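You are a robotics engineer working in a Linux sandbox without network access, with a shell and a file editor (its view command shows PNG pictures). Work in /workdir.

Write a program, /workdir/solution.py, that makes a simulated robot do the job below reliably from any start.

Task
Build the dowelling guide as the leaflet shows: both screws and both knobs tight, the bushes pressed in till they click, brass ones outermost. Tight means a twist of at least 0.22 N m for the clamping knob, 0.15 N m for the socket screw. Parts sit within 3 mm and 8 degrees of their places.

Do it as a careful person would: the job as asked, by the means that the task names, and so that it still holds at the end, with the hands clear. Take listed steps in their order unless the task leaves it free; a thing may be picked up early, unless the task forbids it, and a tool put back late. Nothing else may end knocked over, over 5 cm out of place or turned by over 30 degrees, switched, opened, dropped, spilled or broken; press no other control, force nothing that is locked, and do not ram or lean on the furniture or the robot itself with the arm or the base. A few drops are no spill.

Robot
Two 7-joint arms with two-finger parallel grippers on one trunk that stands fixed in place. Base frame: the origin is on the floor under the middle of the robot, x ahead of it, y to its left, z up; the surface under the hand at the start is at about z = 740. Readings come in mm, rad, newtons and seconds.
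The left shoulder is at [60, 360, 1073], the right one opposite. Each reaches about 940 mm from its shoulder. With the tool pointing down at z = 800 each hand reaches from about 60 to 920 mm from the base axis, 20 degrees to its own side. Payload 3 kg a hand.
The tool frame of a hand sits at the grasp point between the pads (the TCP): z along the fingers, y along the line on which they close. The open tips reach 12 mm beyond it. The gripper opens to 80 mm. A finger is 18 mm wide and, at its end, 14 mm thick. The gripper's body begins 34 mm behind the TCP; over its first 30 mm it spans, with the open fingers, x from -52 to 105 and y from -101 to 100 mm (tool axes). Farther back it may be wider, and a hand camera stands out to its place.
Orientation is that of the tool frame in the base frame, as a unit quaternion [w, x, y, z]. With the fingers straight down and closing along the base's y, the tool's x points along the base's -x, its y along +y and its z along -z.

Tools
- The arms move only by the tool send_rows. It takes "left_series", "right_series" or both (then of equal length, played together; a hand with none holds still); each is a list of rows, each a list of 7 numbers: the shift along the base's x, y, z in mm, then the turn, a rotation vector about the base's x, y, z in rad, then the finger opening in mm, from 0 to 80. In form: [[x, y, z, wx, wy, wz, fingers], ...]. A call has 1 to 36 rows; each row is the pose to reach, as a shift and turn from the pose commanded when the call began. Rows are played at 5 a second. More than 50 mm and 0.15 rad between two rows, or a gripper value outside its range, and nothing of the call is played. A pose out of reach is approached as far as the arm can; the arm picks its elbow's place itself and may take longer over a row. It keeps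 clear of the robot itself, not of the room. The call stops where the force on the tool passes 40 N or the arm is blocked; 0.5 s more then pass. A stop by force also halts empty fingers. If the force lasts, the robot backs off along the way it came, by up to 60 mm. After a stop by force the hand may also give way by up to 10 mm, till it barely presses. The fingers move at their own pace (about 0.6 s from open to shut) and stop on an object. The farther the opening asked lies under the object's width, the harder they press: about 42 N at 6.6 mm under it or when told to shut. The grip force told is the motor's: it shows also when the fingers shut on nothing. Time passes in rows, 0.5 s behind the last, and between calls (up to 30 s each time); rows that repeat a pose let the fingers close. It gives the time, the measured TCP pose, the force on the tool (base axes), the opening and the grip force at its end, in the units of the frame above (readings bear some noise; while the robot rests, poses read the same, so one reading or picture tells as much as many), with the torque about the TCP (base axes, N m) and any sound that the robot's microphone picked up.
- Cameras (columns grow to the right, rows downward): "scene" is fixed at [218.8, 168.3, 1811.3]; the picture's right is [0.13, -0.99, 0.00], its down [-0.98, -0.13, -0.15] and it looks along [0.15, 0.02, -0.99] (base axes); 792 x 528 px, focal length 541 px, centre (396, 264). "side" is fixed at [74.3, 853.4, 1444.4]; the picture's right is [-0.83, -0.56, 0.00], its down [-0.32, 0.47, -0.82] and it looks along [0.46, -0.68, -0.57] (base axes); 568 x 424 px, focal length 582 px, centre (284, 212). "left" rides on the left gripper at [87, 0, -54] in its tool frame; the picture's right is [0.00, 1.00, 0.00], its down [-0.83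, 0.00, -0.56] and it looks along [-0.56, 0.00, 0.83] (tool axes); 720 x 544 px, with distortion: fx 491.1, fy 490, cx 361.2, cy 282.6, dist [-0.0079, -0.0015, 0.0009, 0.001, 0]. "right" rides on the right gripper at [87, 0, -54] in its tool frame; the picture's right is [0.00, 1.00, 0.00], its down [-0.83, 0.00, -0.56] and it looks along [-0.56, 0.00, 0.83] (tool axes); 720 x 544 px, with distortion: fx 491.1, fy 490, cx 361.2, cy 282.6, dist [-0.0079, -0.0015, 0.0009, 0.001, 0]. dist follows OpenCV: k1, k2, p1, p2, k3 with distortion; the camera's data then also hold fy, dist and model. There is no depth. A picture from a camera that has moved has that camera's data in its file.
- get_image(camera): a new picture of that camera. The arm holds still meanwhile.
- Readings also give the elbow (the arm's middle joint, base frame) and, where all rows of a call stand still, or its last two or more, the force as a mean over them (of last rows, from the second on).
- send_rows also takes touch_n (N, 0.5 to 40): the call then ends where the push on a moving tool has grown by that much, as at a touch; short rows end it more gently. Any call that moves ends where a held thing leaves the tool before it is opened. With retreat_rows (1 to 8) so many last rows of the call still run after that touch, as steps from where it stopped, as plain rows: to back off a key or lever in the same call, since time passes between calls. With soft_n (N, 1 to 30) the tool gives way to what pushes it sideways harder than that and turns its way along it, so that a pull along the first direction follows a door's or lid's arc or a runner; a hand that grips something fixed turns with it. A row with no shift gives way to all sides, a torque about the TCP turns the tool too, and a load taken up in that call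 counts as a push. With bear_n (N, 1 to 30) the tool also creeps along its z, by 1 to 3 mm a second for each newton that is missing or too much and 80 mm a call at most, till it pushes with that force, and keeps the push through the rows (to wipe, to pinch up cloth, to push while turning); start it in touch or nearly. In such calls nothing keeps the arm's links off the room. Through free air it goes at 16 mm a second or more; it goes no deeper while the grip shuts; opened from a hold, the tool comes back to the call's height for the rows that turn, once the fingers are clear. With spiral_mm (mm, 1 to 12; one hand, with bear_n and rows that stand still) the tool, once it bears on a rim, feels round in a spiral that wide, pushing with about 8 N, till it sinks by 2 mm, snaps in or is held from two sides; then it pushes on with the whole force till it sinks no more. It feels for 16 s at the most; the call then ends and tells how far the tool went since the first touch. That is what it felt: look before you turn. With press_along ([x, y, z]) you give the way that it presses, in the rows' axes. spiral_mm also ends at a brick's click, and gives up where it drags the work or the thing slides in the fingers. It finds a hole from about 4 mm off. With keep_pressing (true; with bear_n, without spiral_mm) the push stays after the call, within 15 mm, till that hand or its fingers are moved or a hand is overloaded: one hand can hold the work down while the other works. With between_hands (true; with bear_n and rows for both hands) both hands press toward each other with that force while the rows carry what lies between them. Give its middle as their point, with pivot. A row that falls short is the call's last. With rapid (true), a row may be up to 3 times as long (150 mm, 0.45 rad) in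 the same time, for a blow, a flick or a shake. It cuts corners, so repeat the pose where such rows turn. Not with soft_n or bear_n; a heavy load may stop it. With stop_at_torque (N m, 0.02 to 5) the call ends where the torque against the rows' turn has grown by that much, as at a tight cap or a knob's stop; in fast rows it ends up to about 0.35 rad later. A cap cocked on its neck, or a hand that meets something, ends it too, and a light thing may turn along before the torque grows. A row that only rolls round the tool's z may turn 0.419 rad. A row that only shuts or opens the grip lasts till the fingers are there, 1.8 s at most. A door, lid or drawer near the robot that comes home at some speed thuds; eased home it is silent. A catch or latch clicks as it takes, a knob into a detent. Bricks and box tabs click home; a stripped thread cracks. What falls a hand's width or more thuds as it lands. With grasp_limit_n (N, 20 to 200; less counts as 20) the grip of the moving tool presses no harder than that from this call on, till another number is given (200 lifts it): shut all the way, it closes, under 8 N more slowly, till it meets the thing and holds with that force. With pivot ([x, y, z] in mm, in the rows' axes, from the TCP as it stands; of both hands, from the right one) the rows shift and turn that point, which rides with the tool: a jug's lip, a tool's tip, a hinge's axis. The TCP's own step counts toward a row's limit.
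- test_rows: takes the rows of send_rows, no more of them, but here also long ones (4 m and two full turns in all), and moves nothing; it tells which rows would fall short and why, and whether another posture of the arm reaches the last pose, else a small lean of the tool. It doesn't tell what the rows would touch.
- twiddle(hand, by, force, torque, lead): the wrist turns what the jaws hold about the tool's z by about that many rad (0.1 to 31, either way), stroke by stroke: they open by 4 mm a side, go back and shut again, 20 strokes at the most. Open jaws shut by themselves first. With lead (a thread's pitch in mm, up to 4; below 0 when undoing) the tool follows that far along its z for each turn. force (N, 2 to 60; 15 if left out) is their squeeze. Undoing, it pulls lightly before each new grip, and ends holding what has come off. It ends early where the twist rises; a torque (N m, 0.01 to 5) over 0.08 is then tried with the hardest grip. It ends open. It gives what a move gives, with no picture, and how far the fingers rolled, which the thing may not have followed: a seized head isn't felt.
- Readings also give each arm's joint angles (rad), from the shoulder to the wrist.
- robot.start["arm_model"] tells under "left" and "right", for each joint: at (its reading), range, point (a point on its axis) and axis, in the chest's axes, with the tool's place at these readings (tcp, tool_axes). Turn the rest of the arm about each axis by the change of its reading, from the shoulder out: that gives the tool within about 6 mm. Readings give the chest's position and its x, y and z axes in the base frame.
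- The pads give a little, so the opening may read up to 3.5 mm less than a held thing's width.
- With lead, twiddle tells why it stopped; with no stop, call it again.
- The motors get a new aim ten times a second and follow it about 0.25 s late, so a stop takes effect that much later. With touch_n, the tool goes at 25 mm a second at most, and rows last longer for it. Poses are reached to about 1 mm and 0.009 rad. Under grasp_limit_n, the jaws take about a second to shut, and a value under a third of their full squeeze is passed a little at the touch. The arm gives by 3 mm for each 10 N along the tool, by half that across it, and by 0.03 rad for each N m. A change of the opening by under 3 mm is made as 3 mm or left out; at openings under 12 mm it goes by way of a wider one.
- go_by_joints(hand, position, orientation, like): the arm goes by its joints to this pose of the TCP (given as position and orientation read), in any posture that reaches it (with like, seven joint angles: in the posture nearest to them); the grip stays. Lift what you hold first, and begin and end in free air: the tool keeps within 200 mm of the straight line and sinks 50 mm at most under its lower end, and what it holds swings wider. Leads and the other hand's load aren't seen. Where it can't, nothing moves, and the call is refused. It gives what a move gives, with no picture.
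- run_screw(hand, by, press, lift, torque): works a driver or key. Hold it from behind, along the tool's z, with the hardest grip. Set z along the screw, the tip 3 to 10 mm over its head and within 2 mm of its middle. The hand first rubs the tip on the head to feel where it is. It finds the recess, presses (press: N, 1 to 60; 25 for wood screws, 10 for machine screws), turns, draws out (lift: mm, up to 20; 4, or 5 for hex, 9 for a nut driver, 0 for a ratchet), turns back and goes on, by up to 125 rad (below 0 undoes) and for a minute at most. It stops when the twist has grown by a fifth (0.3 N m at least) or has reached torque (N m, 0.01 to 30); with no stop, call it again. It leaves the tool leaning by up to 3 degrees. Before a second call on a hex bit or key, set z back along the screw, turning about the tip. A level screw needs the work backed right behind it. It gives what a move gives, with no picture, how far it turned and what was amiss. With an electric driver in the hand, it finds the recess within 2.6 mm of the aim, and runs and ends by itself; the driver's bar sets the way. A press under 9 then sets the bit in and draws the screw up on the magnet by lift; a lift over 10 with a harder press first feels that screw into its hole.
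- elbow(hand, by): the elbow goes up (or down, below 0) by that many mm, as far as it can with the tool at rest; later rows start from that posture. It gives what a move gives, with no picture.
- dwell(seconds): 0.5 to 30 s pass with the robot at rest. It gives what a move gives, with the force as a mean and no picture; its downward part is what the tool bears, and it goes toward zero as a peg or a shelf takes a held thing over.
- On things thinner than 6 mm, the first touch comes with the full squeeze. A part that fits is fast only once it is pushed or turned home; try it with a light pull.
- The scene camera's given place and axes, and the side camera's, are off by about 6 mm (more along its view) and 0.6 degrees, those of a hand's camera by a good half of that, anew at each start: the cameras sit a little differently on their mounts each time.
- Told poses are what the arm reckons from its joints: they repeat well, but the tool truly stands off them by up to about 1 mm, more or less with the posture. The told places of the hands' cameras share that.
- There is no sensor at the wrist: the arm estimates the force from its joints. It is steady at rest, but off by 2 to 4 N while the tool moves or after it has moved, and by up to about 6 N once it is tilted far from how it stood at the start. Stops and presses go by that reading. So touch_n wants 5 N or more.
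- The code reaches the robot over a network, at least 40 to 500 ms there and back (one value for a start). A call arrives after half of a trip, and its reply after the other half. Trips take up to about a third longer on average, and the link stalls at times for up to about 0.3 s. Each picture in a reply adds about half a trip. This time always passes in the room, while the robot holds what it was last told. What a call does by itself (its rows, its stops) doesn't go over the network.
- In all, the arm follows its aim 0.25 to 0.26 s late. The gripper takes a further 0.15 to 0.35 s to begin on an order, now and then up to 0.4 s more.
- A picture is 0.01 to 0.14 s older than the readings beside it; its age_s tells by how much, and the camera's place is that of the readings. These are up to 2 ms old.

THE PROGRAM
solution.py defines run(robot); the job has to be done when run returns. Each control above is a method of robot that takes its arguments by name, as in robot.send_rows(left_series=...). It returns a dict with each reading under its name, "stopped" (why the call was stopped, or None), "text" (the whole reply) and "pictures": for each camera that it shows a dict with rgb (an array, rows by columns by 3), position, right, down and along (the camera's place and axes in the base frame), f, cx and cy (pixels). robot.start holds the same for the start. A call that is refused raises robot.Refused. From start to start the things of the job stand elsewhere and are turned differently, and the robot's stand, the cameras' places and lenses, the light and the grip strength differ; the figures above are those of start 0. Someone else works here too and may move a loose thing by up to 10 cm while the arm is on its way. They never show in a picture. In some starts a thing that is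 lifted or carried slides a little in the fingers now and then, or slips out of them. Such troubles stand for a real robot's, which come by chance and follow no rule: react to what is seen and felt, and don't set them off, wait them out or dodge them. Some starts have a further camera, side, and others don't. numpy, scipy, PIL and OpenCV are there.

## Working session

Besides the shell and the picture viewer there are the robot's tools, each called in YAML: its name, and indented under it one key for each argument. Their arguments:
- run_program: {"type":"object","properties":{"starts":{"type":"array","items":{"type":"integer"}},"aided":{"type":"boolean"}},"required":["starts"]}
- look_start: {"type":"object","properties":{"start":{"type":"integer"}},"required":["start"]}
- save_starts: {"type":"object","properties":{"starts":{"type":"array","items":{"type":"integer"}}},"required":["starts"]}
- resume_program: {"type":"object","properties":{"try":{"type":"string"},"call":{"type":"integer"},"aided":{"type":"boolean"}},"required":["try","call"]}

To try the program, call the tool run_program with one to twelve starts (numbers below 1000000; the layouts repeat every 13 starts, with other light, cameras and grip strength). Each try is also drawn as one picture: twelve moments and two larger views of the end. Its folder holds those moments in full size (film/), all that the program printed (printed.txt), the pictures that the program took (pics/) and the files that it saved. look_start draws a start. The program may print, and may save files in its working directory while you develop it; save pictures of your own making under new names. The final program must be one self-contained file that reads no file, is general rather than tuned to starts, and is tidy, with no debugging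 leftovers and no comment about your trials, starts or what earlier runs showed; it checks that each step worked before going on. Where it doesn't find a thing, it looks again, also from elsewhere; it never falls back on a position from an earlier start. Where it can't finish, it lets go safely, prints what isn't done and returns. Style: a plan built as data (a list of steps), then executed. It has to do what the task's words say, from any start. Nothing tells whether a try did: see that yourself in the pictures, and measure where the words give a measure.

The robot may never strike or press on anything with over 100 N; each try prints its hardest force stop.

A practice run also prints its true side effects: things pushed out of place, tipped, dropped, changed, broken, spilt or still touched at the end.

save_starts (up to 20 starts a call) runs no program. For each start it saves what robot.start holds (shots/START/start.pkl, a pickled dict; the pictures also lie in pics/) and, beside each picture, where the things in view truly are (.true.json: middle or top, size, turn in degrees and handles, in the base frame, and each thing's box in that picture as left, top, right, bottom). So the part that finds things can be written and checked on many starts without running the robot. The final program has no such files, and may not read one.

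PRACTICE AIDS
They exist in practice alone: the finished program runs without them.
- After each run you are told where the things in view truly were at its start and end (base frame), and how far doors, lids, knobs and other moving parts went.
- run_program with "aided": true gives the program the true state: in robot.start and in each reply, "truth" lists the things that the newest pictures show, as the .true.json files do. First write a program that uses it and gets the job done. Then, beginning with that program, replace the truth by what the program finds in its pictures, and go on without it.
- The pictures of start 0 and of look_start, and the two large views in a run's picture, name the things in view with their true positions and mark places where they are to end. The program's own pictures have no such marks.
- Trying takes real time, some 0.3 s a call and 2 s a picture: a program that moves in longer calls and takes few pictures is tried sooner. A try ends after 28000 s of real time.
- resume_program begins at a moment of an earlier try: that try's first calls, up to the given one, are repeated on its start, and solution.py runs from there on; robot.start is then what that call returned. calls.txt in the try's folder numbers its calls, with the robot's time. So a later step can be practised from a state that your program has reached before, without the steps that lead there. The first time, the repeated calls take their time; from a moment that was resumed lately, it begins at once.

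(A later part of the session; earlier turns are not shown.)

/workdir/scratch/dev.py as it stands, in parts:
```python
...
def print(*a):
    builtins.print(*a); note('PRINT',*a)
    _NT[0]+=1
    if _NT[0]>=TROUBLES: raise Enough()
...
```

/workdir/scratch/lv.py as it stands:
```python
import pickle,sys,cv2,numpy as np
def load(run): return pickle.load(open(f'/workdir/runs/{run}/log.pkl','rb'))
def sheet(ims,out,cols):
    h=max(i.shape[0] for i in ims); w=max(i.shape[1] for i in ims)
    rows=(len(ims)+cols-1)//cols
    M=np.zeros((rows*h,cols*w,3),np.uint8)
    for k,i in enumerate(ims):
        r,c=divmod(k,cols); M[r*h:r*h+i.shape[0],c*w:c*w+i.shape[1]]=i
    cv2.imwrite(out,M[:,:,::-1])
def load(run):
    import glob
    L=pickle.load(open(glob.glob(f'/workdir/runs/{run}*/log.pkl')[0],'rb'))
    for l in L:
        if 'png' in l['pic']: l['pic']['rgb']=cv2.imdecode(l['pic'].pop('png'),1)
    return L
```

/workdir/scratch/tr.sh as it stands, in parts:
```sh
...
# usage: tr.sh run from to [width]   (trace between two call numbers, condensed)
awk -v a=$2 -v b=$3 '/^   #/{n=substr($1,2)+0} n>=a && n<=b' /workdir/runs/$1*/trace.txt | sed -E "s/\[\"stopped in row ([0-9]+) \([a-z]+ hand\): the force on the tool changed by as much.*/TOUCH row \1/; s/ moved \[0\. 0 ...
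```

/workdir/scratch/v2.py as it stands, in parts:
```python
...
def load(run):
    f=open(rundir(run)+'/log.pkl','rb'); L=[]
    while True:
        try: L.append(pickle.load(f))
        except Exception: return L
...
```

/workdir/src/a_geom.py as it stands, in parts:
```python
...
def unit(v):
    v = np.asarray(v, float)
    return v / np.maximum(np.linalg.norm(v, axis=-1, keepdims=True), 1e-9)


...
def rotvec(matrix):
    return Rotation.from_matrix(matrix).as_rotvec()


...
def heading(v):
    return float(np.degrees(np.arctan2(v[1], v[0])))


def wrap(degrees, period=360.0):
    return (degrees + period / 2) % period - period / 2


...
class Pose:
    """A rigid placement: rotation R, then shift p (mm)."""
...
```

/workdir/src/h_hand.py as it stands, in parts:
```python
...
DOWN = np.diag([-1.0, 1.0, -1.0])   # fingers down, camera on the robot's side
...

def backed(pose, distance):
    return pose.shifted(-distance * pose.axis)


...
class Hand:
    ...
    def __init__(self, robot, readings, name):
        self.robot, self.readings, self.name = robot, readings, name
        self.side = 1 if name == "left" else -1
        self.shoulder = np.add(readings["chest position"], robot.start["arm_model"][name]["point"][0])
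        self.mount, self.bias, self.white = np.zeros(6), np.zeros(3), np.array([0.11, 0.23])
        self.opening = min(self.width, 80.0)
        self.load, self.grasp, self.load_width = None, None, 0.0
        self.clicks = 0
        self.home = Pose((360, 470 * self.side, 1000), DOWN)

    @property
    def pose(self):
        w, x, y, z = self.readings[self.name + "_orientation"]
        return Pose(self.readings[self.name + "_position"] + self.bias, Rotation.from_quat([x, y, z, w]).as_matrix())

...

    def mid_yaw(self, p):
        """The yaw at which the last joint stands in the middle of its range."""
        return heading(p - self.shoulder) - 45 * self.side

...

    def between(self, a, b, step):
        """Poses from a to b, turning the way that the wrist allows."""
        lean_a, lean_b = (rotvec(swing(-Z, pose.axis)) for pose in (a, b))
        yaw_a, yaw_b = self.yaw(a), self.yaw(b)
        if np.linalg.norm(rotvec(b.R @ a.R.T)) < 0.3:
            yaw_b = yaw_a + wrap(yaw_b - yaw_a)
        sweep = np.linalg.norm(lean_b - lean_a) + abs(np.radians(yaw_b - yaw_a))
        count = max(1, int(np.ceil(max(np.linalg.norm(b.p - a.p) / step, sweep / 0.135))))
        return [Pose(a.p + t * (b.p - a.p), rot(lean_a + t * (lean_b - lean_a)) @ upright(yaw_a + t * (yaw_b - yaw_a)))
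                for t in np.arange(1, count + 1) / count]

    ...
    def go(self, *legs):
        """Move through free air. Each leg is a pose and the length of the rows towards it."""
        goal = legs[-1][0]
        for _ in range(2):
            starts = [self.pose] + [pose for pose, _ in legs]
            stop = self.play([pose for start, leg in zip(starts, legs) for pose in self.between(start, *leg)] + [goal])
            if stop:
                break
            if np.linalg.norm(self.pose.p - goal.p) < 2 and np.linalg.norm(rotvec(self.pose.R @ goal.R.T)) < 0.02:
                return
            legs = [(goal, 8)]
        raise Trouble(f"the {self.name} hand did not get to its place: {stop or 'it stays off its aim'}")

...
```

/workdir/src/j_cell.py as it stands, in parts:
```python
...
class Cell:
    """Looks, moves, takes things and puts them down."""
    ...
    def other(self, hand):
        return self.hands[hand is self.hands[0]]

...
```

```bash
cd /workdir; head -c 6000 runs/024_start0/printed.txt
```

```text
[-12.8 -24.6  -3.3 148.8  -1.7  55.8 -14.8] [ 10.2 -27.1 -25.5 148.5 -13.5  57.1  -5.4]
0.30774712562561035
{'stopped': None, 'text': 'every row is in reach', 'every row is in reach': ''} ['stopped', 'text', 'every row is in reach', 'truth', 'pictures']
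0.25734758377075195
{'stopped': None, 'text': 'left hand would fall short: row 1, 2, 3 (row 1: joint 2, 4 at its end (1 is at the shoulder); short by 28.0 mm and 0.0 rad; another posture of the arm reaches the last pose)', 'left hand would fall short': 'row 1, 2, 3 (row 1: joint 2, 4 at its end (1 is at the shoulder); short by 28.0 mm and 0.0 rad; another posture of the arm reaches the last pose)'} ['stopped', 'text', 'left hand would fall short', 'truth', 'pictures']
0.35057568550109863
{'stopped': None, 'text': 'left hand would fall short: row 1, 2, 3 (row 1: the arm is stretched; short by 366.0 mm and 0.0 rad; no clear posture reaches the last pose from here)', 'left hand would fall short': 'row 1, 2, 3 (row 1: the arm is stretched; short by 366.0 mm and 0.0 rad; no clear posture reaches the last pose from here)'} ['stopped', 'text', 'left hand would fall short', 'truth', 'pictures']
0.28312134742736816
{'stopped': None, 'text': 'every row is in reach', 'every row is in reach': ''} ['stopped', 'text', 'every row is in reach', 'truth', 'pictures']
0.24915385246276855
{'stopped': None, 'text': 'right hand would fall short: row 1, 2, 3 (row 1: joint 2, 4 at its end (1 is at the shoulder); short by 23.0 mm and 0.0 rad; another posture of the arm reaches the last pose)', 'right hand would fall short': 'row 1, 2, 3 (row 1: joint 2, 4 at its end (1 is at the shoulder); short by 23.0 mm and 0.0 rad; another posture of the arm reaches the last pose)'} ['stopped', 'text', 'right hand would fall short', 'truth', 'pictures']
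0.3697032928466797
{'stopped': None, 'text': 'right hand would fall short: row 1, 2, 3 (row 1: the arm is stretched; short by 503.0 mm and 0.0 rad; no clear posture reaches the last pose from here)', 'right hand would fall short': 'row 1, 2, 3 (row 1: the arm is stretched; short by 503.0 mm and 0.0 rad; no clear posture reaches the last pose from here)'} ['stopped', 'text', 'right hand would fall short', 'truth', 'pictures']
t: 4.9
left_position: [440.1, 469.9, 1039.8]
left_orientation: [0.0, 0.0, 1.0, 0.0]
left_force: [-1.0, -1.1, -0.6]
left_torque: [0.08, -0.09, 0.03]
left_grip_width: 80.0
left_finger_force: 0.0
left_joint angles: [-0.148, -0.433, -0.129, 2.597, -0.066, 0.976, -0.229]
left_elbow: [1.0, 362.1, 1394.1]
right_position: [440.0, -470.0, 1039.7]
right_orientation: [0.0, 0.0, 1.0, 0.0]
right_force: [-0.7, 0.4, 0.4]
right_torque: [-0.05, -0.18, -0.06]
right_grip_width: 80.0
right_finger_force: 0.0
right_joint angles: [0.178, -0.473, -0.445, 2.592, -0.236, 0.997, -0.093]
right_elbow: [-10.1, -408.8, 1388.1]
chest position: [-0.1, 0.1, 1072.9]
chest axes: [[1.0, 0.0, 0.0], [0.0, 1.0, 0.0], [0.0, 0.0, 1.0]]
[ -8.5 -24.8  -7.4 148.8  -3.8  55.9 -13.1]
t: 5.9
left_position: [440.1, 470.3, 1039.8]
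left_orientation: [0.0, 0.0, 1.0, 0.0]
left_force: [-0.5, 0.0, -2.1]
left_torque: [-0.09, 0.04, -0.16]
left_grip_width: 80.0
left_finger_force: 0.1
left_joint angles: [-0.15, -0.433, -0.129, 2.597, -0.065, 0.976, -0.229]
left_elbow: [1.0, 362.1, 1394.1]
right_position: [439.9, -470.1, 1039.7]
right_orientation: [0.0, 0.0, 1.0, 0.0]
right_force: [-0.4, 0.6, 0.3]
right_torque: [-0.02, -0.16, -0.09]
right_grip_width: 80.0
right_finger_force: 0.0
right_joint angles: [0.138, -0.464, -0.407, 2.594, -0.213, 0.991, -0.112]
right_elbow: [-9.0, -403.1, 1389.1]
chest position: [-0.1, 0.3, 1072.9]
chest axes: [[1.0, 0.0, 0.0], [0.0, 1.0, -0.0002], [0.0, 0.0002, 1.0]]
[  7.9 -26.6 -23.3 148.6 -12.2  56.8  -6.4]
{'left': {'at': [-0.17104, -0.26721, 0.02129, 2.35654, 0.00611, 1.05208, -0.15324], 'range': [[-2.86234, 2.86234], [-1.72788, 1.72788], [-2.86234, 2.86234], [0.10472, 3.03687], [-2.86234, 2.86234], [-0.57596, 3.12414], [-3.64774, 2.07694]], 'point': [[60.0, 360.0, 0.0], [60.0, 360.0, 0.0], [-22.2, 345.8, 304.8], [56.5, 357.6, 326.6], [426.6, 414.4, 207.9], [426.6, 414.4, 207.9], [513.5, 427.9, 100.9]], 'axis': [[0.0, 0.0, -1.0], [-0.1702, 0.9854, 0.0], [0.2601, 0.0449, -0.9645], [-0.15, 0.9887, 0.0056], [-0.8582, -0.133, 0.4957], [-0.153, 0.9882, 0.0003], [0.0001, -0.0003, 1.0]], 'slides': [False, False, False, False, False, False, False], 'tcp': [513.5, 428.0, 0.9], 'tool_axes': [[-1.0, -0.0003, 0.0001], [-0.0003, 1.0, 0.0003], [-0.0001, 0.0003, -1.0]]}, 'right': {'at': [0.60336, 0.01082, 0.08343, 2.06699, -0.00122, 1.0643, 0.68766], 'range': [[-2.86234, 2.86234], [-1.72788, 1.72788], [-2.86234, 2.86234], [0.10472, 3.03687], [-2.86234, 2.86234], [-0.57596, 3.12414], [-3.64774, 2.07694]], 'point': [[60.0, -360.0, 0.0], [60.0, -360.0, 0.0], [62.8, -358.1, 316.0], [126.6, -305.8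, 315.1], [417.1, -67.4, 200.8], [417.1, -67.4, 200.8], [485.1, -11.6, 93.8]], 'axis': [[0.0, 0.0, 1.0], [-0.5674, 0.8234, 0.0], [0.0088, 0.0061, 0.9999], [-0.6341, 0.7732, 0.0009], [0.6758, 0.5547, -0.4854], [-0.6346, 0.7729, -0.0002], [-0.0002, -0.0004, -1.0]], 'slides': [False, False, False, False, False, False, False], 'tcp': [485.1, -11.6, -6.2], 'tool_axes': [[-1.0, 0.0002, 0.0002], [0.0002, 1.0, -0.0004], [-0.0002, -0.0004, -1.0]]}}
```

```bash
cd /workdir; cp -r src scratch/src_023; python3 - <<'EOF'
import re
p='src/h_hand.py'; s=open(p).read()
old=s[s.index('    def mid_yaw(self, p):'):s.index('    def between(self, a, b, step):')]
new='''    def posture(self, pose):
        """The arm at a pose, its elbow up: the wrist's distance from the shoulder, how far the tool is bent down from
        the forearm and aside (degrees), and the yaw at which the last joint stands in the middle of its range."""
        axis, flange = pose.axis, pose.p - 207 * pose.axis - self.shoulder
        forearm = flange * (1, 1, 0)
        for _ in range(2):
            wrist = flange - 88 * unit(forearm - (forearm @ axis) * axis)
            reach, outward = np.linalg.norm(wrist), unit(wrist * (1, 1, 0))
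            dip = np.arccos(np.clip((reach ** 2 + 47600) / (786 * reach), -1, 1)) - np.arcsin(wrist[2] / reach) + 0.21
            forearm, inward = np.cos(dip) * outward - np.sin(dip) * Z, -np.sin(dip) * outward - np.cos(dip) * Z
        down, aside = np.degrees([np.arctan2(axis @ inward, axis @ forearm), np.arcsin(axis[:2] @ (-outward[1], outward[0]))])
        offset = forearm - (forearm @ axis) * axis
        return reach, down, aside, heading(offset + offset[2] / (1 - axis[2]) * axis) - 45 * self.side

    def mid_yaw(self, place):
        return self.posture(Pose(place, DOWN))[3]

    def yaw(self, pose):
        R, middle = pose.R @ DOWN, self.posture(pose)[3]
        return middle + wrap(heading((R[0, 0] + R[1, 1], R[1, 0] - R[0, 1])) - middle)

    def effort(self, pose):
        """A cost for how near the pose is to the arm's limits."""
        reach, down, aside, middle = self.posture(pose)
        bend, wound = np.hypot(max(down, 0), aside), abs(wrap(heading_of(pose) - middle))
        if not 245 < reach < 685 or bend < 12 or down < -15 or wound > 148 or any(near(pose, other, 60, 20) for other in self.barred):
            return np.inf
        return 0.02 * max(0, reach - 470) + 0.1 * max(0, 290 - reach) + 0.2 * max(0, 30 - down) + 4 * (wound / 148) ** 4

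'''
s=s.replace(old,new)
s=s.replace('''        R, middle = pose.R @ DOWN, self.posture(pose)[3]
        return middle + wrap(heading((R[0, 0] + R[1, 1], R[1, 0] - R[0, 1])) - middle)
''','''        """The pose's yaw, counted the way that the wrist winds."""
        middle = self.posture(pose)[3]
        return middle + wrap(tool_yaw(pose) - middle)
''').replace('heading_of(pose)','tool_yaw(pose)')
s=s.replace('''def backed(pose, distance):''','''def tool_yaw(pose):
    R = pose.R @ DOWN
    return heading((R[0, 0] + R[1, 1], R[1, 0] - R[0, 1]))


def backed(pose, distance):''')
s=s.replace('''        self.clicks = 0
        self.home = Pose((360, 470 * self.side, 1000), DOWN)''','''        self.clicks = 0
        self.home = Pose((440, 470 * self.side, 1040), DOWN)
        self.barred = []    # poses that the arm has turned out not to reach''')
s=s.replace('''            if np.linalg.norm(self.pose.p - goal.p) < 2 and np.linalg.norm(rotvec(self.pose.R @ goal.R.T)) < 0.02:''','''            if near(self.pose, goal, 2, 1.2):''')
open(p,'w').write(s)
p='src/a_geom.py'; s=open(p).read()
s+='''

def near(a, b, distance, degrees=180):
    """Whether two poses are within that distance and that turn of each other."""
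    return np.linalg.norm(a.p - b.p) <= distance and np.trace(a.R @ b.R.T) >= 1 + 2 * np.cos(np.radians(degrees)) - 1e-9
'''
open(p,'w').write(s)
EOF
cat scratch/v2.py | head -60; cat scratch/j1.py
```

```text
import sys,glob,time,pickle; sys.path.insert(0,'/workdir/scratch')
from lv import sheet
import cv2; cv2.setNumThreads(1)
for f in sorted(glob.glob('/workdir/src/[a-z]_*.py')): exec(compile(open(f).read(),f,'exec'))
from types import SimpleNamespace as NS
np.set_printoptions(suppress=True,linewidth=200,precision=2)
KN={k.name:k for k in KINDS}
NAMES={'work board':'board','base':'guide base','stand':'stand','washer rest':'rest','guide plate':'blue','stop bar':'stop bar','hex key':'hex key','knob':'knob','socket screw':'socket screw','washer':'wide washer','brass bush':'brass','steel bush':'steel','spacer':'spacer'}
def draw(v,shape,pose,s=3,pad=15,size=None,others=()):
    P,uv,_=outline(shape,pose,v,others)
    if len(P)<2: return np.zeros((10,10,3),np.uint8)
    lo=np.maximum(uv.min(0).astype(int)-pad,0); hi=np.minimum(uv.max(0).astype(int)+pad,(v.width,v.height))
    if (hi<=lo+2).any(): return np.zeros((10,10,3),np.uint8)
    if size: s=size/max(hi-lo)
    im=cv2.resize(v.rgb[lo[1]:hi[1],lo[0]:hi[0]],None,fx=s,fy=s,interpolation=cv2.INTER_CUBIC)
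    for q in ((uv-lo+0.5)*s-0.5): cv2.circle(im,(int(round(q[0]*16)),int(round(q[1]*16))),10,(0,255,0),-1,cv2.LINE_AA,4)
    return im
def rundir(run): return (glob.glob(f'/workdir/runs/{run}') or glob.glob(f'/workdir/runs/{run}*'))[0]
def load(run):
    f=open(rundir(run)+'/log.pkl','rb'); L=[]
    while True:
        try: L.append(pickle.load(f))
        except Exception: return L
def mkview(l,cal=None):
    pic=dict(l['pic']); pic['rgb']=cv2.imdecode(pic.pop('png'),1); m,b,w=cal or l['cal']
    v=View(pic,NS(width=l['st'][l['cam']+'_grip_width'],mount=m,bias=b,white=w)); v.cam=l['cam']; v.tag=l['tag']; return v
def mkworld(dump,clutter=None):
    w=World(); w.things=[Thing(KN[n],Pose(p,R),s) for n,p,R,s,h in dump]
    if clutter is not None: w.clutter=clutter.astype(np.float32)
    return w
def truths(L):
    T={}
    for l in L:
        for t in l['truth'] or []: T[(t['name'],tuple(np.round(np.array(t['centre'])/8)))]=t
    return list(T.values())
def err(th,T):
    c=[t for t in T if NAMES[th.kind.name] in t['name']]
    if not c: return ''
    t=min(c,key=lambda t:np.linalg.norm(t['centre']-th.middle)); return f"err{(th.middle-t['centre']).round(1)} yaw {t['yaw']} tilt {t['tilt']}"
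def say(th,T=()): return f"{th.kind.name:13s} {th.middle.round(1)} yaw {th.pose.yaw:.1f} tilt {th.pose.tilt:.1f} {err(th,T)}"
def mkcell(run,k):
    S=pickle.load(open(f'{rundir(run)}/state{k}.pkl','rb')); st=pickle.load(open('/workdir/shots/0/start.pkl','rb'))
    cell=Cell(NS(start=st)); cell.world=mkworld(S['world'],S['clutter']); cell.centre=S['centre']; return cell
def save(name,ims,cols=4,size=None):
    h=max(i.shape[0] for i in ims); w=max(i.shape[1] for i in ims); rows=-(-len(ims)//cols)
    out=np.zeros((rows*h,cols*w,3),np.uint8)
    for k,i in enumerate(ims): out[k//cols*h:k//cols*h+i.shape[0],k%cols*w:k%cols*w+i.shape[1]]=i
    if size: out=cv2.resize(out,None,fx=size/out.shape[1],fy=size/out.shape[1],interpolation=cv2.INTER_AREA)
    cv2.imwrite(f'/workdir/scratch/{name}.png',out[...,::-1])
def relimg(h):
    im=cv2.applyColorMap(np.clip((h-740)*3,0,255).astype(np.uint8),cv2.COLORMAP_TURBO)[...,::-1]
    return im[100:800,100:1200][::-1,::-1]
def pairsof(run,k):
    L=load(run); V=[mkview(l) for l in L if l['tag']=='photograph'][16*k:16*k+16]
    return L,list(zip(V[::2],V[1::2]))
exec(open('/workdir/scratch/v2.py').read())
for run in sys.argv[1:]:
    L=load(run); last=None; print(run)
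    for k,l in enumerate(L):
        st=l['st']; h=l['cam']; q=np.degrees(st[h+'_joint angles']); w,x,y,z=st[h+'_orientation']; R=Rotation.from_quat([x,y,z,w]).as_matrix()
        o='left' if h=='right' else 'right'
        if l['tag']!=last and k>25: print(k,l['n'],h[0],l['tag'][:8].ljust(8),np.round(st[h+'_position']).astype(int),f'lean {angle(R[:,2],-Z):3.0f}',q.round().astype(int),'elb',np.round(st[h+'_elbow']).astype(int),'| other',np.degrees(st[o+'_joint angles']).round().astype(int))
        last=l['tag']
```

```bash
cd /workdir; cat > scratch/j2.py <<'EOF'
exec(open('/workdir/scratch/v2.py').read())
st0=pickle.load(open('/workdir/shots/0/start.pkl','rb')); cell=Cell(NS(start=st0))
rows=[]
for run in sorted(glob.glob('/workdir/runs/023_*')):
    for k,l in enumerate(load(run.split('/')[-1])):
        st=l['st']; h=cell.hands[l['cam']=='right']; h.readings=st
        q=np.degrees(st[h.name+'_joint angles']); P=h.pose
        reach,down,aside,mid=h.posture(P)
        rows.append((180-P.tilt,reach,down,aside,np.hypot(down,aside),q[5],q[4],(h.yaw(P)-mid)*h.side-45,q[6],q[3],q[2],h.effort(P)))
rows=np.array(rows); print(len(rows))
print('q6 err',np.percentile(rows[:,4]-rows[:,5],[1,10,50,90,99]),'q7 err',np.percentile(rows[:,7]-rows[:,8],[1,10,50,90,99]))
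np.set_printoptions(precision=0)
bad=rows[np.isinf(rows[:,-1])|(np.abs(rows[:,7]-rows[:,8])>25)]
u,i=np.unique(np.round(bad[:,:4]/12),axis=0,return_index=True)
print('lean reach down aside bend q6 q5 q7est q7 q4 q3 eff'); print(bad[i])
t=time.time(); [h.effort(P) for _ in range(1000)]; print(time.time()-t)
EOF
python3 scratch/j2.py
```

```text
1043
q6 err [-35.62 -12.34  -0.34   0.91   6.48] q7 err [-37.94 -27.57  -4.18   9.48  28.53]
lean reach down aside bend q6 q5 q7est q7 q4 q3 eff
[[   4.  202.   16.   -2.   16.   22.  -47. -138. -111.  173.  -50.   inf]
 [   4.  228.   24.   -3.   24.   26.  -24.  -38.  -26.  171.  -32.   inf]
 [   4.  244.   18.    2.   18.   18.   11. -140. -151.  168.   31.   inf]
 [   0.  275.   10.   -0.   10.   12.  -25.   34.   53.  162.   37.   inf]
 [   4.  272.   19.   -2.   20.  -32. -162. -139.   18.  131.  -38.    5.]
 [   3.  283.    8.    2.    9.    8.    7.   24.   25.  162.    5.   inf]
 [   4.  291.   26.    3.   27.   38.   48.   47.   19.  157.   85.    1.]
 [   2.  309.   11.   -1.   11.   11.   16.   97.   83.  157.  -20.   inf]
 [   0.  323.   15.    0.   15.   19.   37.  -47.  -73.  152.  -41.    3.]
 [   4.  385.   16.    2.   16.   32.  -61.  -46.   -9.  138.   54.    3.]
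 [   4.  380.   25.    2.   25.   47.  -63. -141. -101.  138.   76.    2.]
 [   4.  395.   26.   -2.   26.   61.  -74. -140.  -96.  135.   81.    2.]
 [   4.  409.   34.    3.   34.   44.  -43.  -40.  -14.  136.   65.    0.]
 [   4.  422.   35.   -3.   35.   57.  -60.  -40.   -4.  131.   75.    0.]
 [   4.  503.   38.    2.   38.   58.  -58. -142. -109.  114.   69.    1.]
 [   4.  512.   42.   -3.   42.   58.   52.   50.   21.  113.  -61.    2.]
 [   1.  542.   36.   -1.   36.   45.  -44. -158. -133.  107.   41.    3.]
 [   1.  544.   48.    1.   48.   49.   12.  124.  117.  109.  -21.   inf]
 [   1.  548.   37.   -0.   37.   68.  -74. -119.  -81.  102. -111.    2.]
 [   4.  558.   46.    3.   46.   59.  -48.   51.   82.  102. -120.    2.]
 [   5.  560.   42.   -2.   42.   72.  -73. -116.  -81.  100. -110.    2.]
 [   4.  559.   46.    3.   46.   62.   52.   51.   24.  102.  -58.    2.]
 [   4.  581.   48.    3.   49.   67.  -57.   52.   85.   96. -114.    3.]
 [   4.  579.   55.   -4.   55.   55.   -1.  117.  114.  100.   -6.   inf]
 [   3.  586.   40.    3.   40.   64.  -69.   -4.   32.   93. -114.    2.]
 [   3.  589.   48.    3.   48.   64.   54.  -97. -127.   94.  -63.    2.]
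 [   2.  584.   54.    0.   54.   59.  -28. -209. -192.   97.   43.   inf]
 [  18.  386.   39.    3.   40.   50.  -42.   13.   40.  140.  127.    0.]
 [   9.  426.   17.    7.   18.   39.   70.   58.   -4.  131.  118.    4.]
 [   9.  427.   17.    7.   19.   39.   69.   58.   -3.  130.  117.    3.]
 [  18.  484.   41.   -4.   41.   47.   33.   18.   -8.  121.   85.    0.]
 [  14.  519.   23.  -11.   25.   65.  -89. -108.  -80.  110. -112.    3.]
 [   8.  513.   24.   -4.   24.   60.  -82. -124.  -87.  110. -112.    2.]
 [  15.  523.   23.  -11.   26.   65.  -88. -108.  -81.  109. -112.    3.]
 [  18.  533.   45.    8.   45.   51.   34.   34.    5.  110.   98.    2.]
 [   7.  541.   34.   -7.   34.   68.  -79. -108.  -76.  104. -112.    2.]
 [   8.  550.   37.   -8.   37.   71.  -78. -110.  -79.  102. -112.    2.]
 [   7.  569.   31.    1.   31.   43.  -52.    6.   35.   99.   43.    2.]
 [   7.  574.   32.    1.   32.   44.  -52.    5.   34.   98.   44.    2.]
 [  18.  581.   52.    9.   53.   58.   33.   35.    8.   98.  103.    3.]
 [  14.  687.   82.  -12.   83.   83.  -21.   61.   75.   61.   46.   inf]
 [  14.  691.   88.   -9.   89.   89.  -14.   37.   46.   59.   33.   inf]
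 [  14.  705.   93.   -7.   94.   94.  -15.   32.   40.   50.   31.   inf]
 [  14.  720.  101.   -8.  101.  103.  -14.   36.   40.   26.   25.   inf]
 [  14.  719.  101.   -6.  101.  102.    6.   24.   25.   32.    0.   inf]
 [  14.  719.  104.   -2.  104.  105.    6.    8.    7.   28.   -4.   inf]
 [  22.  301.   77.    6.   78.   90.  -33.  -13.   16.  156.  132.    0.]
 [  21.  334.   74.  -11.   75.   77.  -20.   25.   54.  152.  127.    0.]
 [  22.  344.   78.    4.   78.   87.  -28.  -10.   16.  149.  129.    0.]
 [  23.  367.   73.  -13.   74.   74.  -15.   29.   54.  146.  123.    0.]
 [  18.  385.   39.    3.   39.   51.  -44.   13.   41.  140.  125.    0.]
 [  23.  470.    8.    7.   11.   15. -101.  -61.   45.  140.   54.   inf]
 [  22.  480.   11.    6.   12.   16.  -94.  -49.   40.  139.   56.    4.]
 [  30.  512.    7.   15.   17.   -9.    4.  -91. -140.  138.  -38.    5.]
 [  41.  416.   11.  -31.   33.    7.    1. -108.  -63.  149.   85.    4.]
 [  30.  520.    8.   15.   17.   -7.    1.  -98. -139.  136.  -38.    5.]
 [  38.  536.   -5.   -4.    6.   10. -145.   29.  -72.  115.   35.   inf]
 [  38.  559.   -0.   -4.    4.    6. -139.   76.  -75.  110.   31.   inf]
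 [  43.  417.   10.  -32.   34.   10.  -44. -113.  -32.  146.   79.    4.]
 [  61.  441.   24.  -59.   64.   25.   20.   31.   62.  141.   82.    2.]]
0.07043838500976562
```

```bash
cd /workdir; grep -H "run_ " runs/023_*/trace.txt runs/022*/trace.txt | sed -E "s/runs\/0//; s/\/trace.txt//; s/\{'by.*\} p/p/" | cut -c1-420; grep -l -i twiddle runs/*/printed.txt runs/*/calls.txt 2>/dev/null
```

```text
23_start28:   #207 485.9 run_ r 0 p[607.1, -132.9, 914.3] F[1.2, -0.5, -2.6] T-0.13 w16.0 ['turned: 9.669']
23_start28:   #215 551.4 run_ r 0 p[606.7, -133.5, 912.1] F[0.6, 1.0, -0.9] T-0.1 w16.0 ['turned: 6.144']
23_start28:   #223 620.6 run_ r 0 p[611.3, -136.5, 912.3] F[0.3, 1.4, -3.3] T-0.08 w16.0 ['turned: 6.091']
23_start28:   #231 644.5 run_ r 0 p[607.2, -134.0, 900.8] F[0.5, 0.7, -0.3] T0.02 w16.0 ['turned: 0.087', 'stopped: the twist has grown']
23_start28:   #239 732.6 run_ r 0 p[612.1, -51.5, 916.2] F[1.6, 0.3, -2.3] T-0.05 w16.0 ['turned: 4.747']
23_start28:   #247 802.9 run_ r 0 p[607.1, -45.6, 910.0] F[1.2, 0.5, -0.8] T-0.27 w16.0 ['turned: 2.461']
23_start28:   #255 877.9 run_ r 0 p[609.1, -46.8, 909.0] F[-0.2, 1.1, 0.0] T-0.07 w16.0 ['turned: 0.0', 'stopped: the bit has found no recess']
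23_start28:   #263 951.4 run_ r 0 p[607.6, -48.1, 908.6] F[0.1, 0.4, -0.7] T-0.03 w16.0 ['turned: 0.0', 'stopped: the bit has found no recess']
23_start35:   #158 355.8 run_ r 0 p[608.9, -79.7, 911.8] F[0.8, -0.5, -1.1] T-0.05 w16.0 ['turned: 1.92']
23_start35:   #166 427.8 run_ r 0 p[609.5, -80.9, 912.3] F[0.1, 1.5, -1.6] T-0.12 w16.0 ['turned: 6.493']
23_start35:   #174 489.7 run_ r 0 p[610.8, -80.4, 900.6] F[0.1, -1.2, 0.3] T-0.07 w16.0 ['turned: 9.041', 'stopped: the twist has grown']
23_start35:   #184 565.1 run_ r 0 p[607.1, 5.9, 911.0] F[0.6, 0.6, 1.7] T-0.09 w16.0 ['turned: 0.0', 'stopped: the bit has found no recess']
23_start35:   #192 638.8 run_ r 0 p[609.3, 10.9, 910.7] F[0.0, 1.7, 0.0] T-0.14 w16.0 ['turned: 0.0', 'stopped: the bit has found no recess']
23_start35:   #200 703.2 run_ r 0 p[611.3, 11.2, 910.1] F[-0.8, 0.7, -1.2] T-0.09 w16.0 ['turned: 4.032']
23_start35:   #208 777.9 run_ r 0 p[610.9, 4.8, 909.2] F[-0.3, 1.5, -0.4] T-0.03 w16.0 ['turned: 0.0', 'stopped: the bit has found no recess']
23_start35:   #216 848.4 run_ r 0 p[611.8, 10.7, 909.0] F[-0.2, 1.2, 0.3] T-0.07 w16.0 ['turned: 0.0', 'stopped: the bit has found no recess']
23_start37:   #207 497.8 run_ r 0 p[508.0, 114.6, 911.4] F[2.2, 0.1, 0.2] T-0.06 w15.9 ['turned: 9.844']
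23_start37:   #215 572.2 run_ r 0 p[509.7, 109.1, 910.1] F[1.8, 2.1, 1.2] T0.06 w15.9 ['turned: 0.0', 'stopped: the bit has found no recess']
23_start37:   #223 629.9 run_ r 0 p[509.7, 113.6, 909.9] F[2.1, 1.4, 1.3] T-0.05 w15.9 ['turned: 3.508']
23_start37:   #231 691.4 run_ r 0 p[508.6, 114.9, 907.8] F[0.8, 0.9, 0.8] T-0.13 w15.9 ['turned: 9.495']
23_start37:   #239 766.6 run_ r 0 p[509.9, 114.5, 909.1] F[2.5, 2.2, 0.4] T0.03 w15.9 ['turned: 0.0', 'stopped: the bit has found no recess']
23_start38:   #201 444.6 run_ r 0 p[609.1, -37.6, 914.1] F[-1.0, -0.6, -1.3] T-0.13 w15.5 ['turned: 0.0', 'stopped: the bit has found no recess']
23_start38:   #211 518.2 run_ r 0 p[608.8, -34.9, 912.5] F[-1.5, -1.6, -1.6] T-0.19 w15.5 ['turned: 0.0', 'stopped: the bit has found no recess']
23_start38:   #219 590.7 run_ r 0 p[605.2, -34.6, 912.6] F[-2.1, -0.6, -1.7] T-0.17 w15.5 ['turned: 0.0', 'stopped: the bit has found no recess']
23_start38:   #227 662.1 run_ r 0 p[609.3, -36.5, 912.6] F[-1.0, -2.6, -0.2] T-0.14 w15.5 ['turned: 0.0', 'stopped: the bit has found no recess']
23_start38:   #235 734.7 run_ r 0 p[607.7, -36.1, 912.7] F[-0.7, -1.3, -0.2] T-0.13 w15.5 ['turned: 0.0', 'stopped: the bit has found no recess']
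23_start38:   #297 886.2 run_ r 0 p[605.7, -36.8, 911.0] F[-0.8, -1.6, -0.8] T-0.16 w15.9 ['turned: 0.0', 'stopped: the bit has found no recess']
23_start38:   #305 958.7 run_ r 0 p[606.4, -36.2, 911.1] F[-0.9, -0.2, -1.8] T-0.13 w15.9 ['turned: 0.0', 'stopped: the bit has found no recess']
runs/007_start0/printed.txt
runs/011_start0/printed.txt
runs/007_start0/calls.txt
runs/008_start0/calls.txt
runs/009_start0/calls.txt
runs/011_start0/calls.txt
runs/012_start0/calls.txt
runs/013_start0/calls.txt
runs/014_start0/calls.txt
runs/017_start0/calls.txt
runs/018_start0/calls.txtgrep: runs/022*/trace.txt: No such file or directory
```

```bash
cd /workdir; grep -h -i -A3 "twiddle" runs/007_start0/printed.txt runs/011_start0/printed.txt | cut -c1-500 | head -20; grep -h twiddle runs/0{07,08,11,12,13,14}_start0/calls.txt | cut -c1-200 | head; grep -h -i -B1 -A1 "rolled" runs/0*/printed.txt | cut -c1-400 | head -30
```

```text
   #17 116.5 twiddle l {'by': 20, 'force': 15, 'torque': 0.25, 'lead': 1.25} p[508.4, 160.9, 807.3] F[-0.5, 1.1, 0.0] T[-0.27, 0.02, -0.07] w21.0/0.2 ['fingers rolled: 18.5', 'strokes: 7']
   #18 pic 6 left 
      truth dowelling guide base [480.0, 114.0, 788.0] yaw -90.0 tilt 0 [752.0, 824.0] 
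      truth aluminium stop bar [508.0, 114.0, 784.0] yaw -90.0 tilt 0 [775.0, 793.0] 
--
   #19 194.7 twiddle l {'by': 20, 'force': 15, 'torque': 0.25, 'lead': 1.25} p[507.8, 161.3, 806.7] F[-0.4, -0.2, -0.6] T[-0.01, -0.02, 0.0] w19.8/0.1 ['fingers rolled: 13.282', 'strokes: 8', 'stopped: it turns too hard, or the strokes slip, at about 0.20 N m']
   #20 pic 7 left 
      truth dowelling guide base [480.0, 115.0, 788.0] yaw -90.0 tilt 0 [752.0, 824.0] 
      truth aluminium stop bar [508.0, 114.0, 784.0] yaw -90.0 tilt 0 [775.0, 793.0] 
--
   #21 263.5 twiddle l {'by': 20, 'force': 15, 'torque': 0.25, 'lead': 1.25} p[506.7, 161.3, 810.4] F[1.2, 0.4, -0.1] T[-0.08, 0.23, -0.04] w21.0/0.0 ['fingers rolled: 17.977', 'strokes: 7']
   #22 pic 8 left 
      truth dowelling guide base [479.0, 115.0, 788.0] yaw -90.0 tilt 0 [752.0, 824.0] 
      truth aluminium stop bar [507.0, 114.0, 784.0] yaw -90.0 tilt 0 [775.0, 793.0] 
--
   #76 148.2 twiddle l {'by': 12, 'force': 15, 'torque': 0.4, 'lead': 1.25} p[461.7, 201.9, 842.9] F[0.0, 0.8, -0.4] T[-0.21, 0.07, -0.15] w55.8/0.2 ['fingers rolled: 12.008', 'strokes: 5']
   #77 pic 25 left side
      truth spacer block [461.0, 202.0, 789.0] yaw 176.0 tilt 0 [778.0, 800.0] 
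      truth spacer block [461.0, 29.0, 789.0] yaw 1.0 tilt 0 [778.0, 800.0] 
46 116.5 s twiddle
48 194.7 s twiddle
50 263.5 s twiddle
46 116.5 s twiddle
48 194.7 s twiddle
76 148.2 s twiddle
76 148.2 s twiddle
76 148.2 s twiddle
76 148.2 s twiddle
      truth socket screw [509.0, 161.0, 791.0] yaw -76.0 tilt 0 [775.0, 807.0] 
   #17 116.5 twiddle l {'by': 20, 'force': 15, 'torque': 0.25, 'lead': 1.25} p[508.4, 160.9, 807.3] F[-0.5, 1.1, 0.0] T[-0.27, 0.02, -0.07] w21.0/0.2 ['fingers rolled: 18.5', 'strokes: 7']
   #18 pic 6 left 
--
      truth socket screw [508.0, 160.0, 787.0] yaw -50.0 tilt 0 [771.0, 803.0] 
['stopped', 'text', 't', 'left_position', 'left_orientation', 'left_force', 'left_mean force', 'left_torque', 'left_grip_width', 'left_finger_force', 'left_joint angles', 'left_elbow', 'right_position', 'right_orientation', 'right_force', 'right_mean force', 'right_torque', 'right_grip_width', 'right_finger_force', 'right_joint angles', 'right_elbow', 'chest position', 'chest axes', 'fingers rolle
   #19 194.7 twiddle l {'by': 20, 'force': 15, 'torque': 0.25, 'lead': 1.25} p[507.8, 161.3, 806.7] F[-0.4, -0.2, -0.6] T[-0.01, -0.02, 0.0] w19.8/0.1 ['fingers rolled: 13.282', 'strokes: 8', 'stopped: it turns too hard, or the strokes slip, at about 0.20 N m']
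   #20 pic 7 left 
--
      truth socket screw [507.0, 161.0, 785.0] yaw 102.0 tilt 0 [769.0, 801.0] 
['stopped', 'text', 't', 'left_position', 'left_orientation', 'left_force', 'left_mean force', 'left_torque', 'left_grip_width', 'left_finger_force', 'left_joint angles', 'left_elbow', 'right_position', 'right_orientation', 'right_force', 'right_mean force', 'right_torque', 'right_grip_width', 'right_finger_force', 'right_joint angles', 'right_elbow', 'chest position', 'chest axes', 'fingers rolle
   #21 263.5 twiddle l {'by': 20, 'force': 15, 'torque': 0.25, 'lead': 1.25} p[506.7, 161.3, 810.4] F[1.2, 0.4, -0.1] T[-0.08, 0.23, -0.04] w21.0/0.0 ['fingers rolled: 17.977', 'strokes: 7']
   #22 pic 8 left 
--
      truth socket screw [507.0, 161.0, 785.0] yaw 100.0 tilt 0 [769.0, 801.0] 
['stopped', 'text', 't', 'left_position', 'left_orientation', 'left_force', 'left_mean force', 'left_torque', 'left_grip_width', 'left_finger_force', 'left_joint angles', 'left_elbow', 'right_position', 'right_orientation', 'right_force', 'right_mean force', 'right_torque', 'right_grip_width', 'right_finger_force', 'right_joint angles', 'right_elbow', 'chest position', 'chest axes', 'fingers rolle
--
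      truth clamping knob [286.0, 197.0, 765.0] yaw -164.0 tilt 0 [752.0, 778.0] 
   #76 148.2 twiddle l {'by': 12, 'force': 15, 'torque': 0.4, 'lead': 1.25} p[461.7, 201.9, 842.9] F[0.0, 0.8, -0.4] T[-0.21, 0.07, -0.15] w55.8/0.2 ['fingers rolled: 12.008', 'strokes: 5']
   #77 pic 25 left side
```

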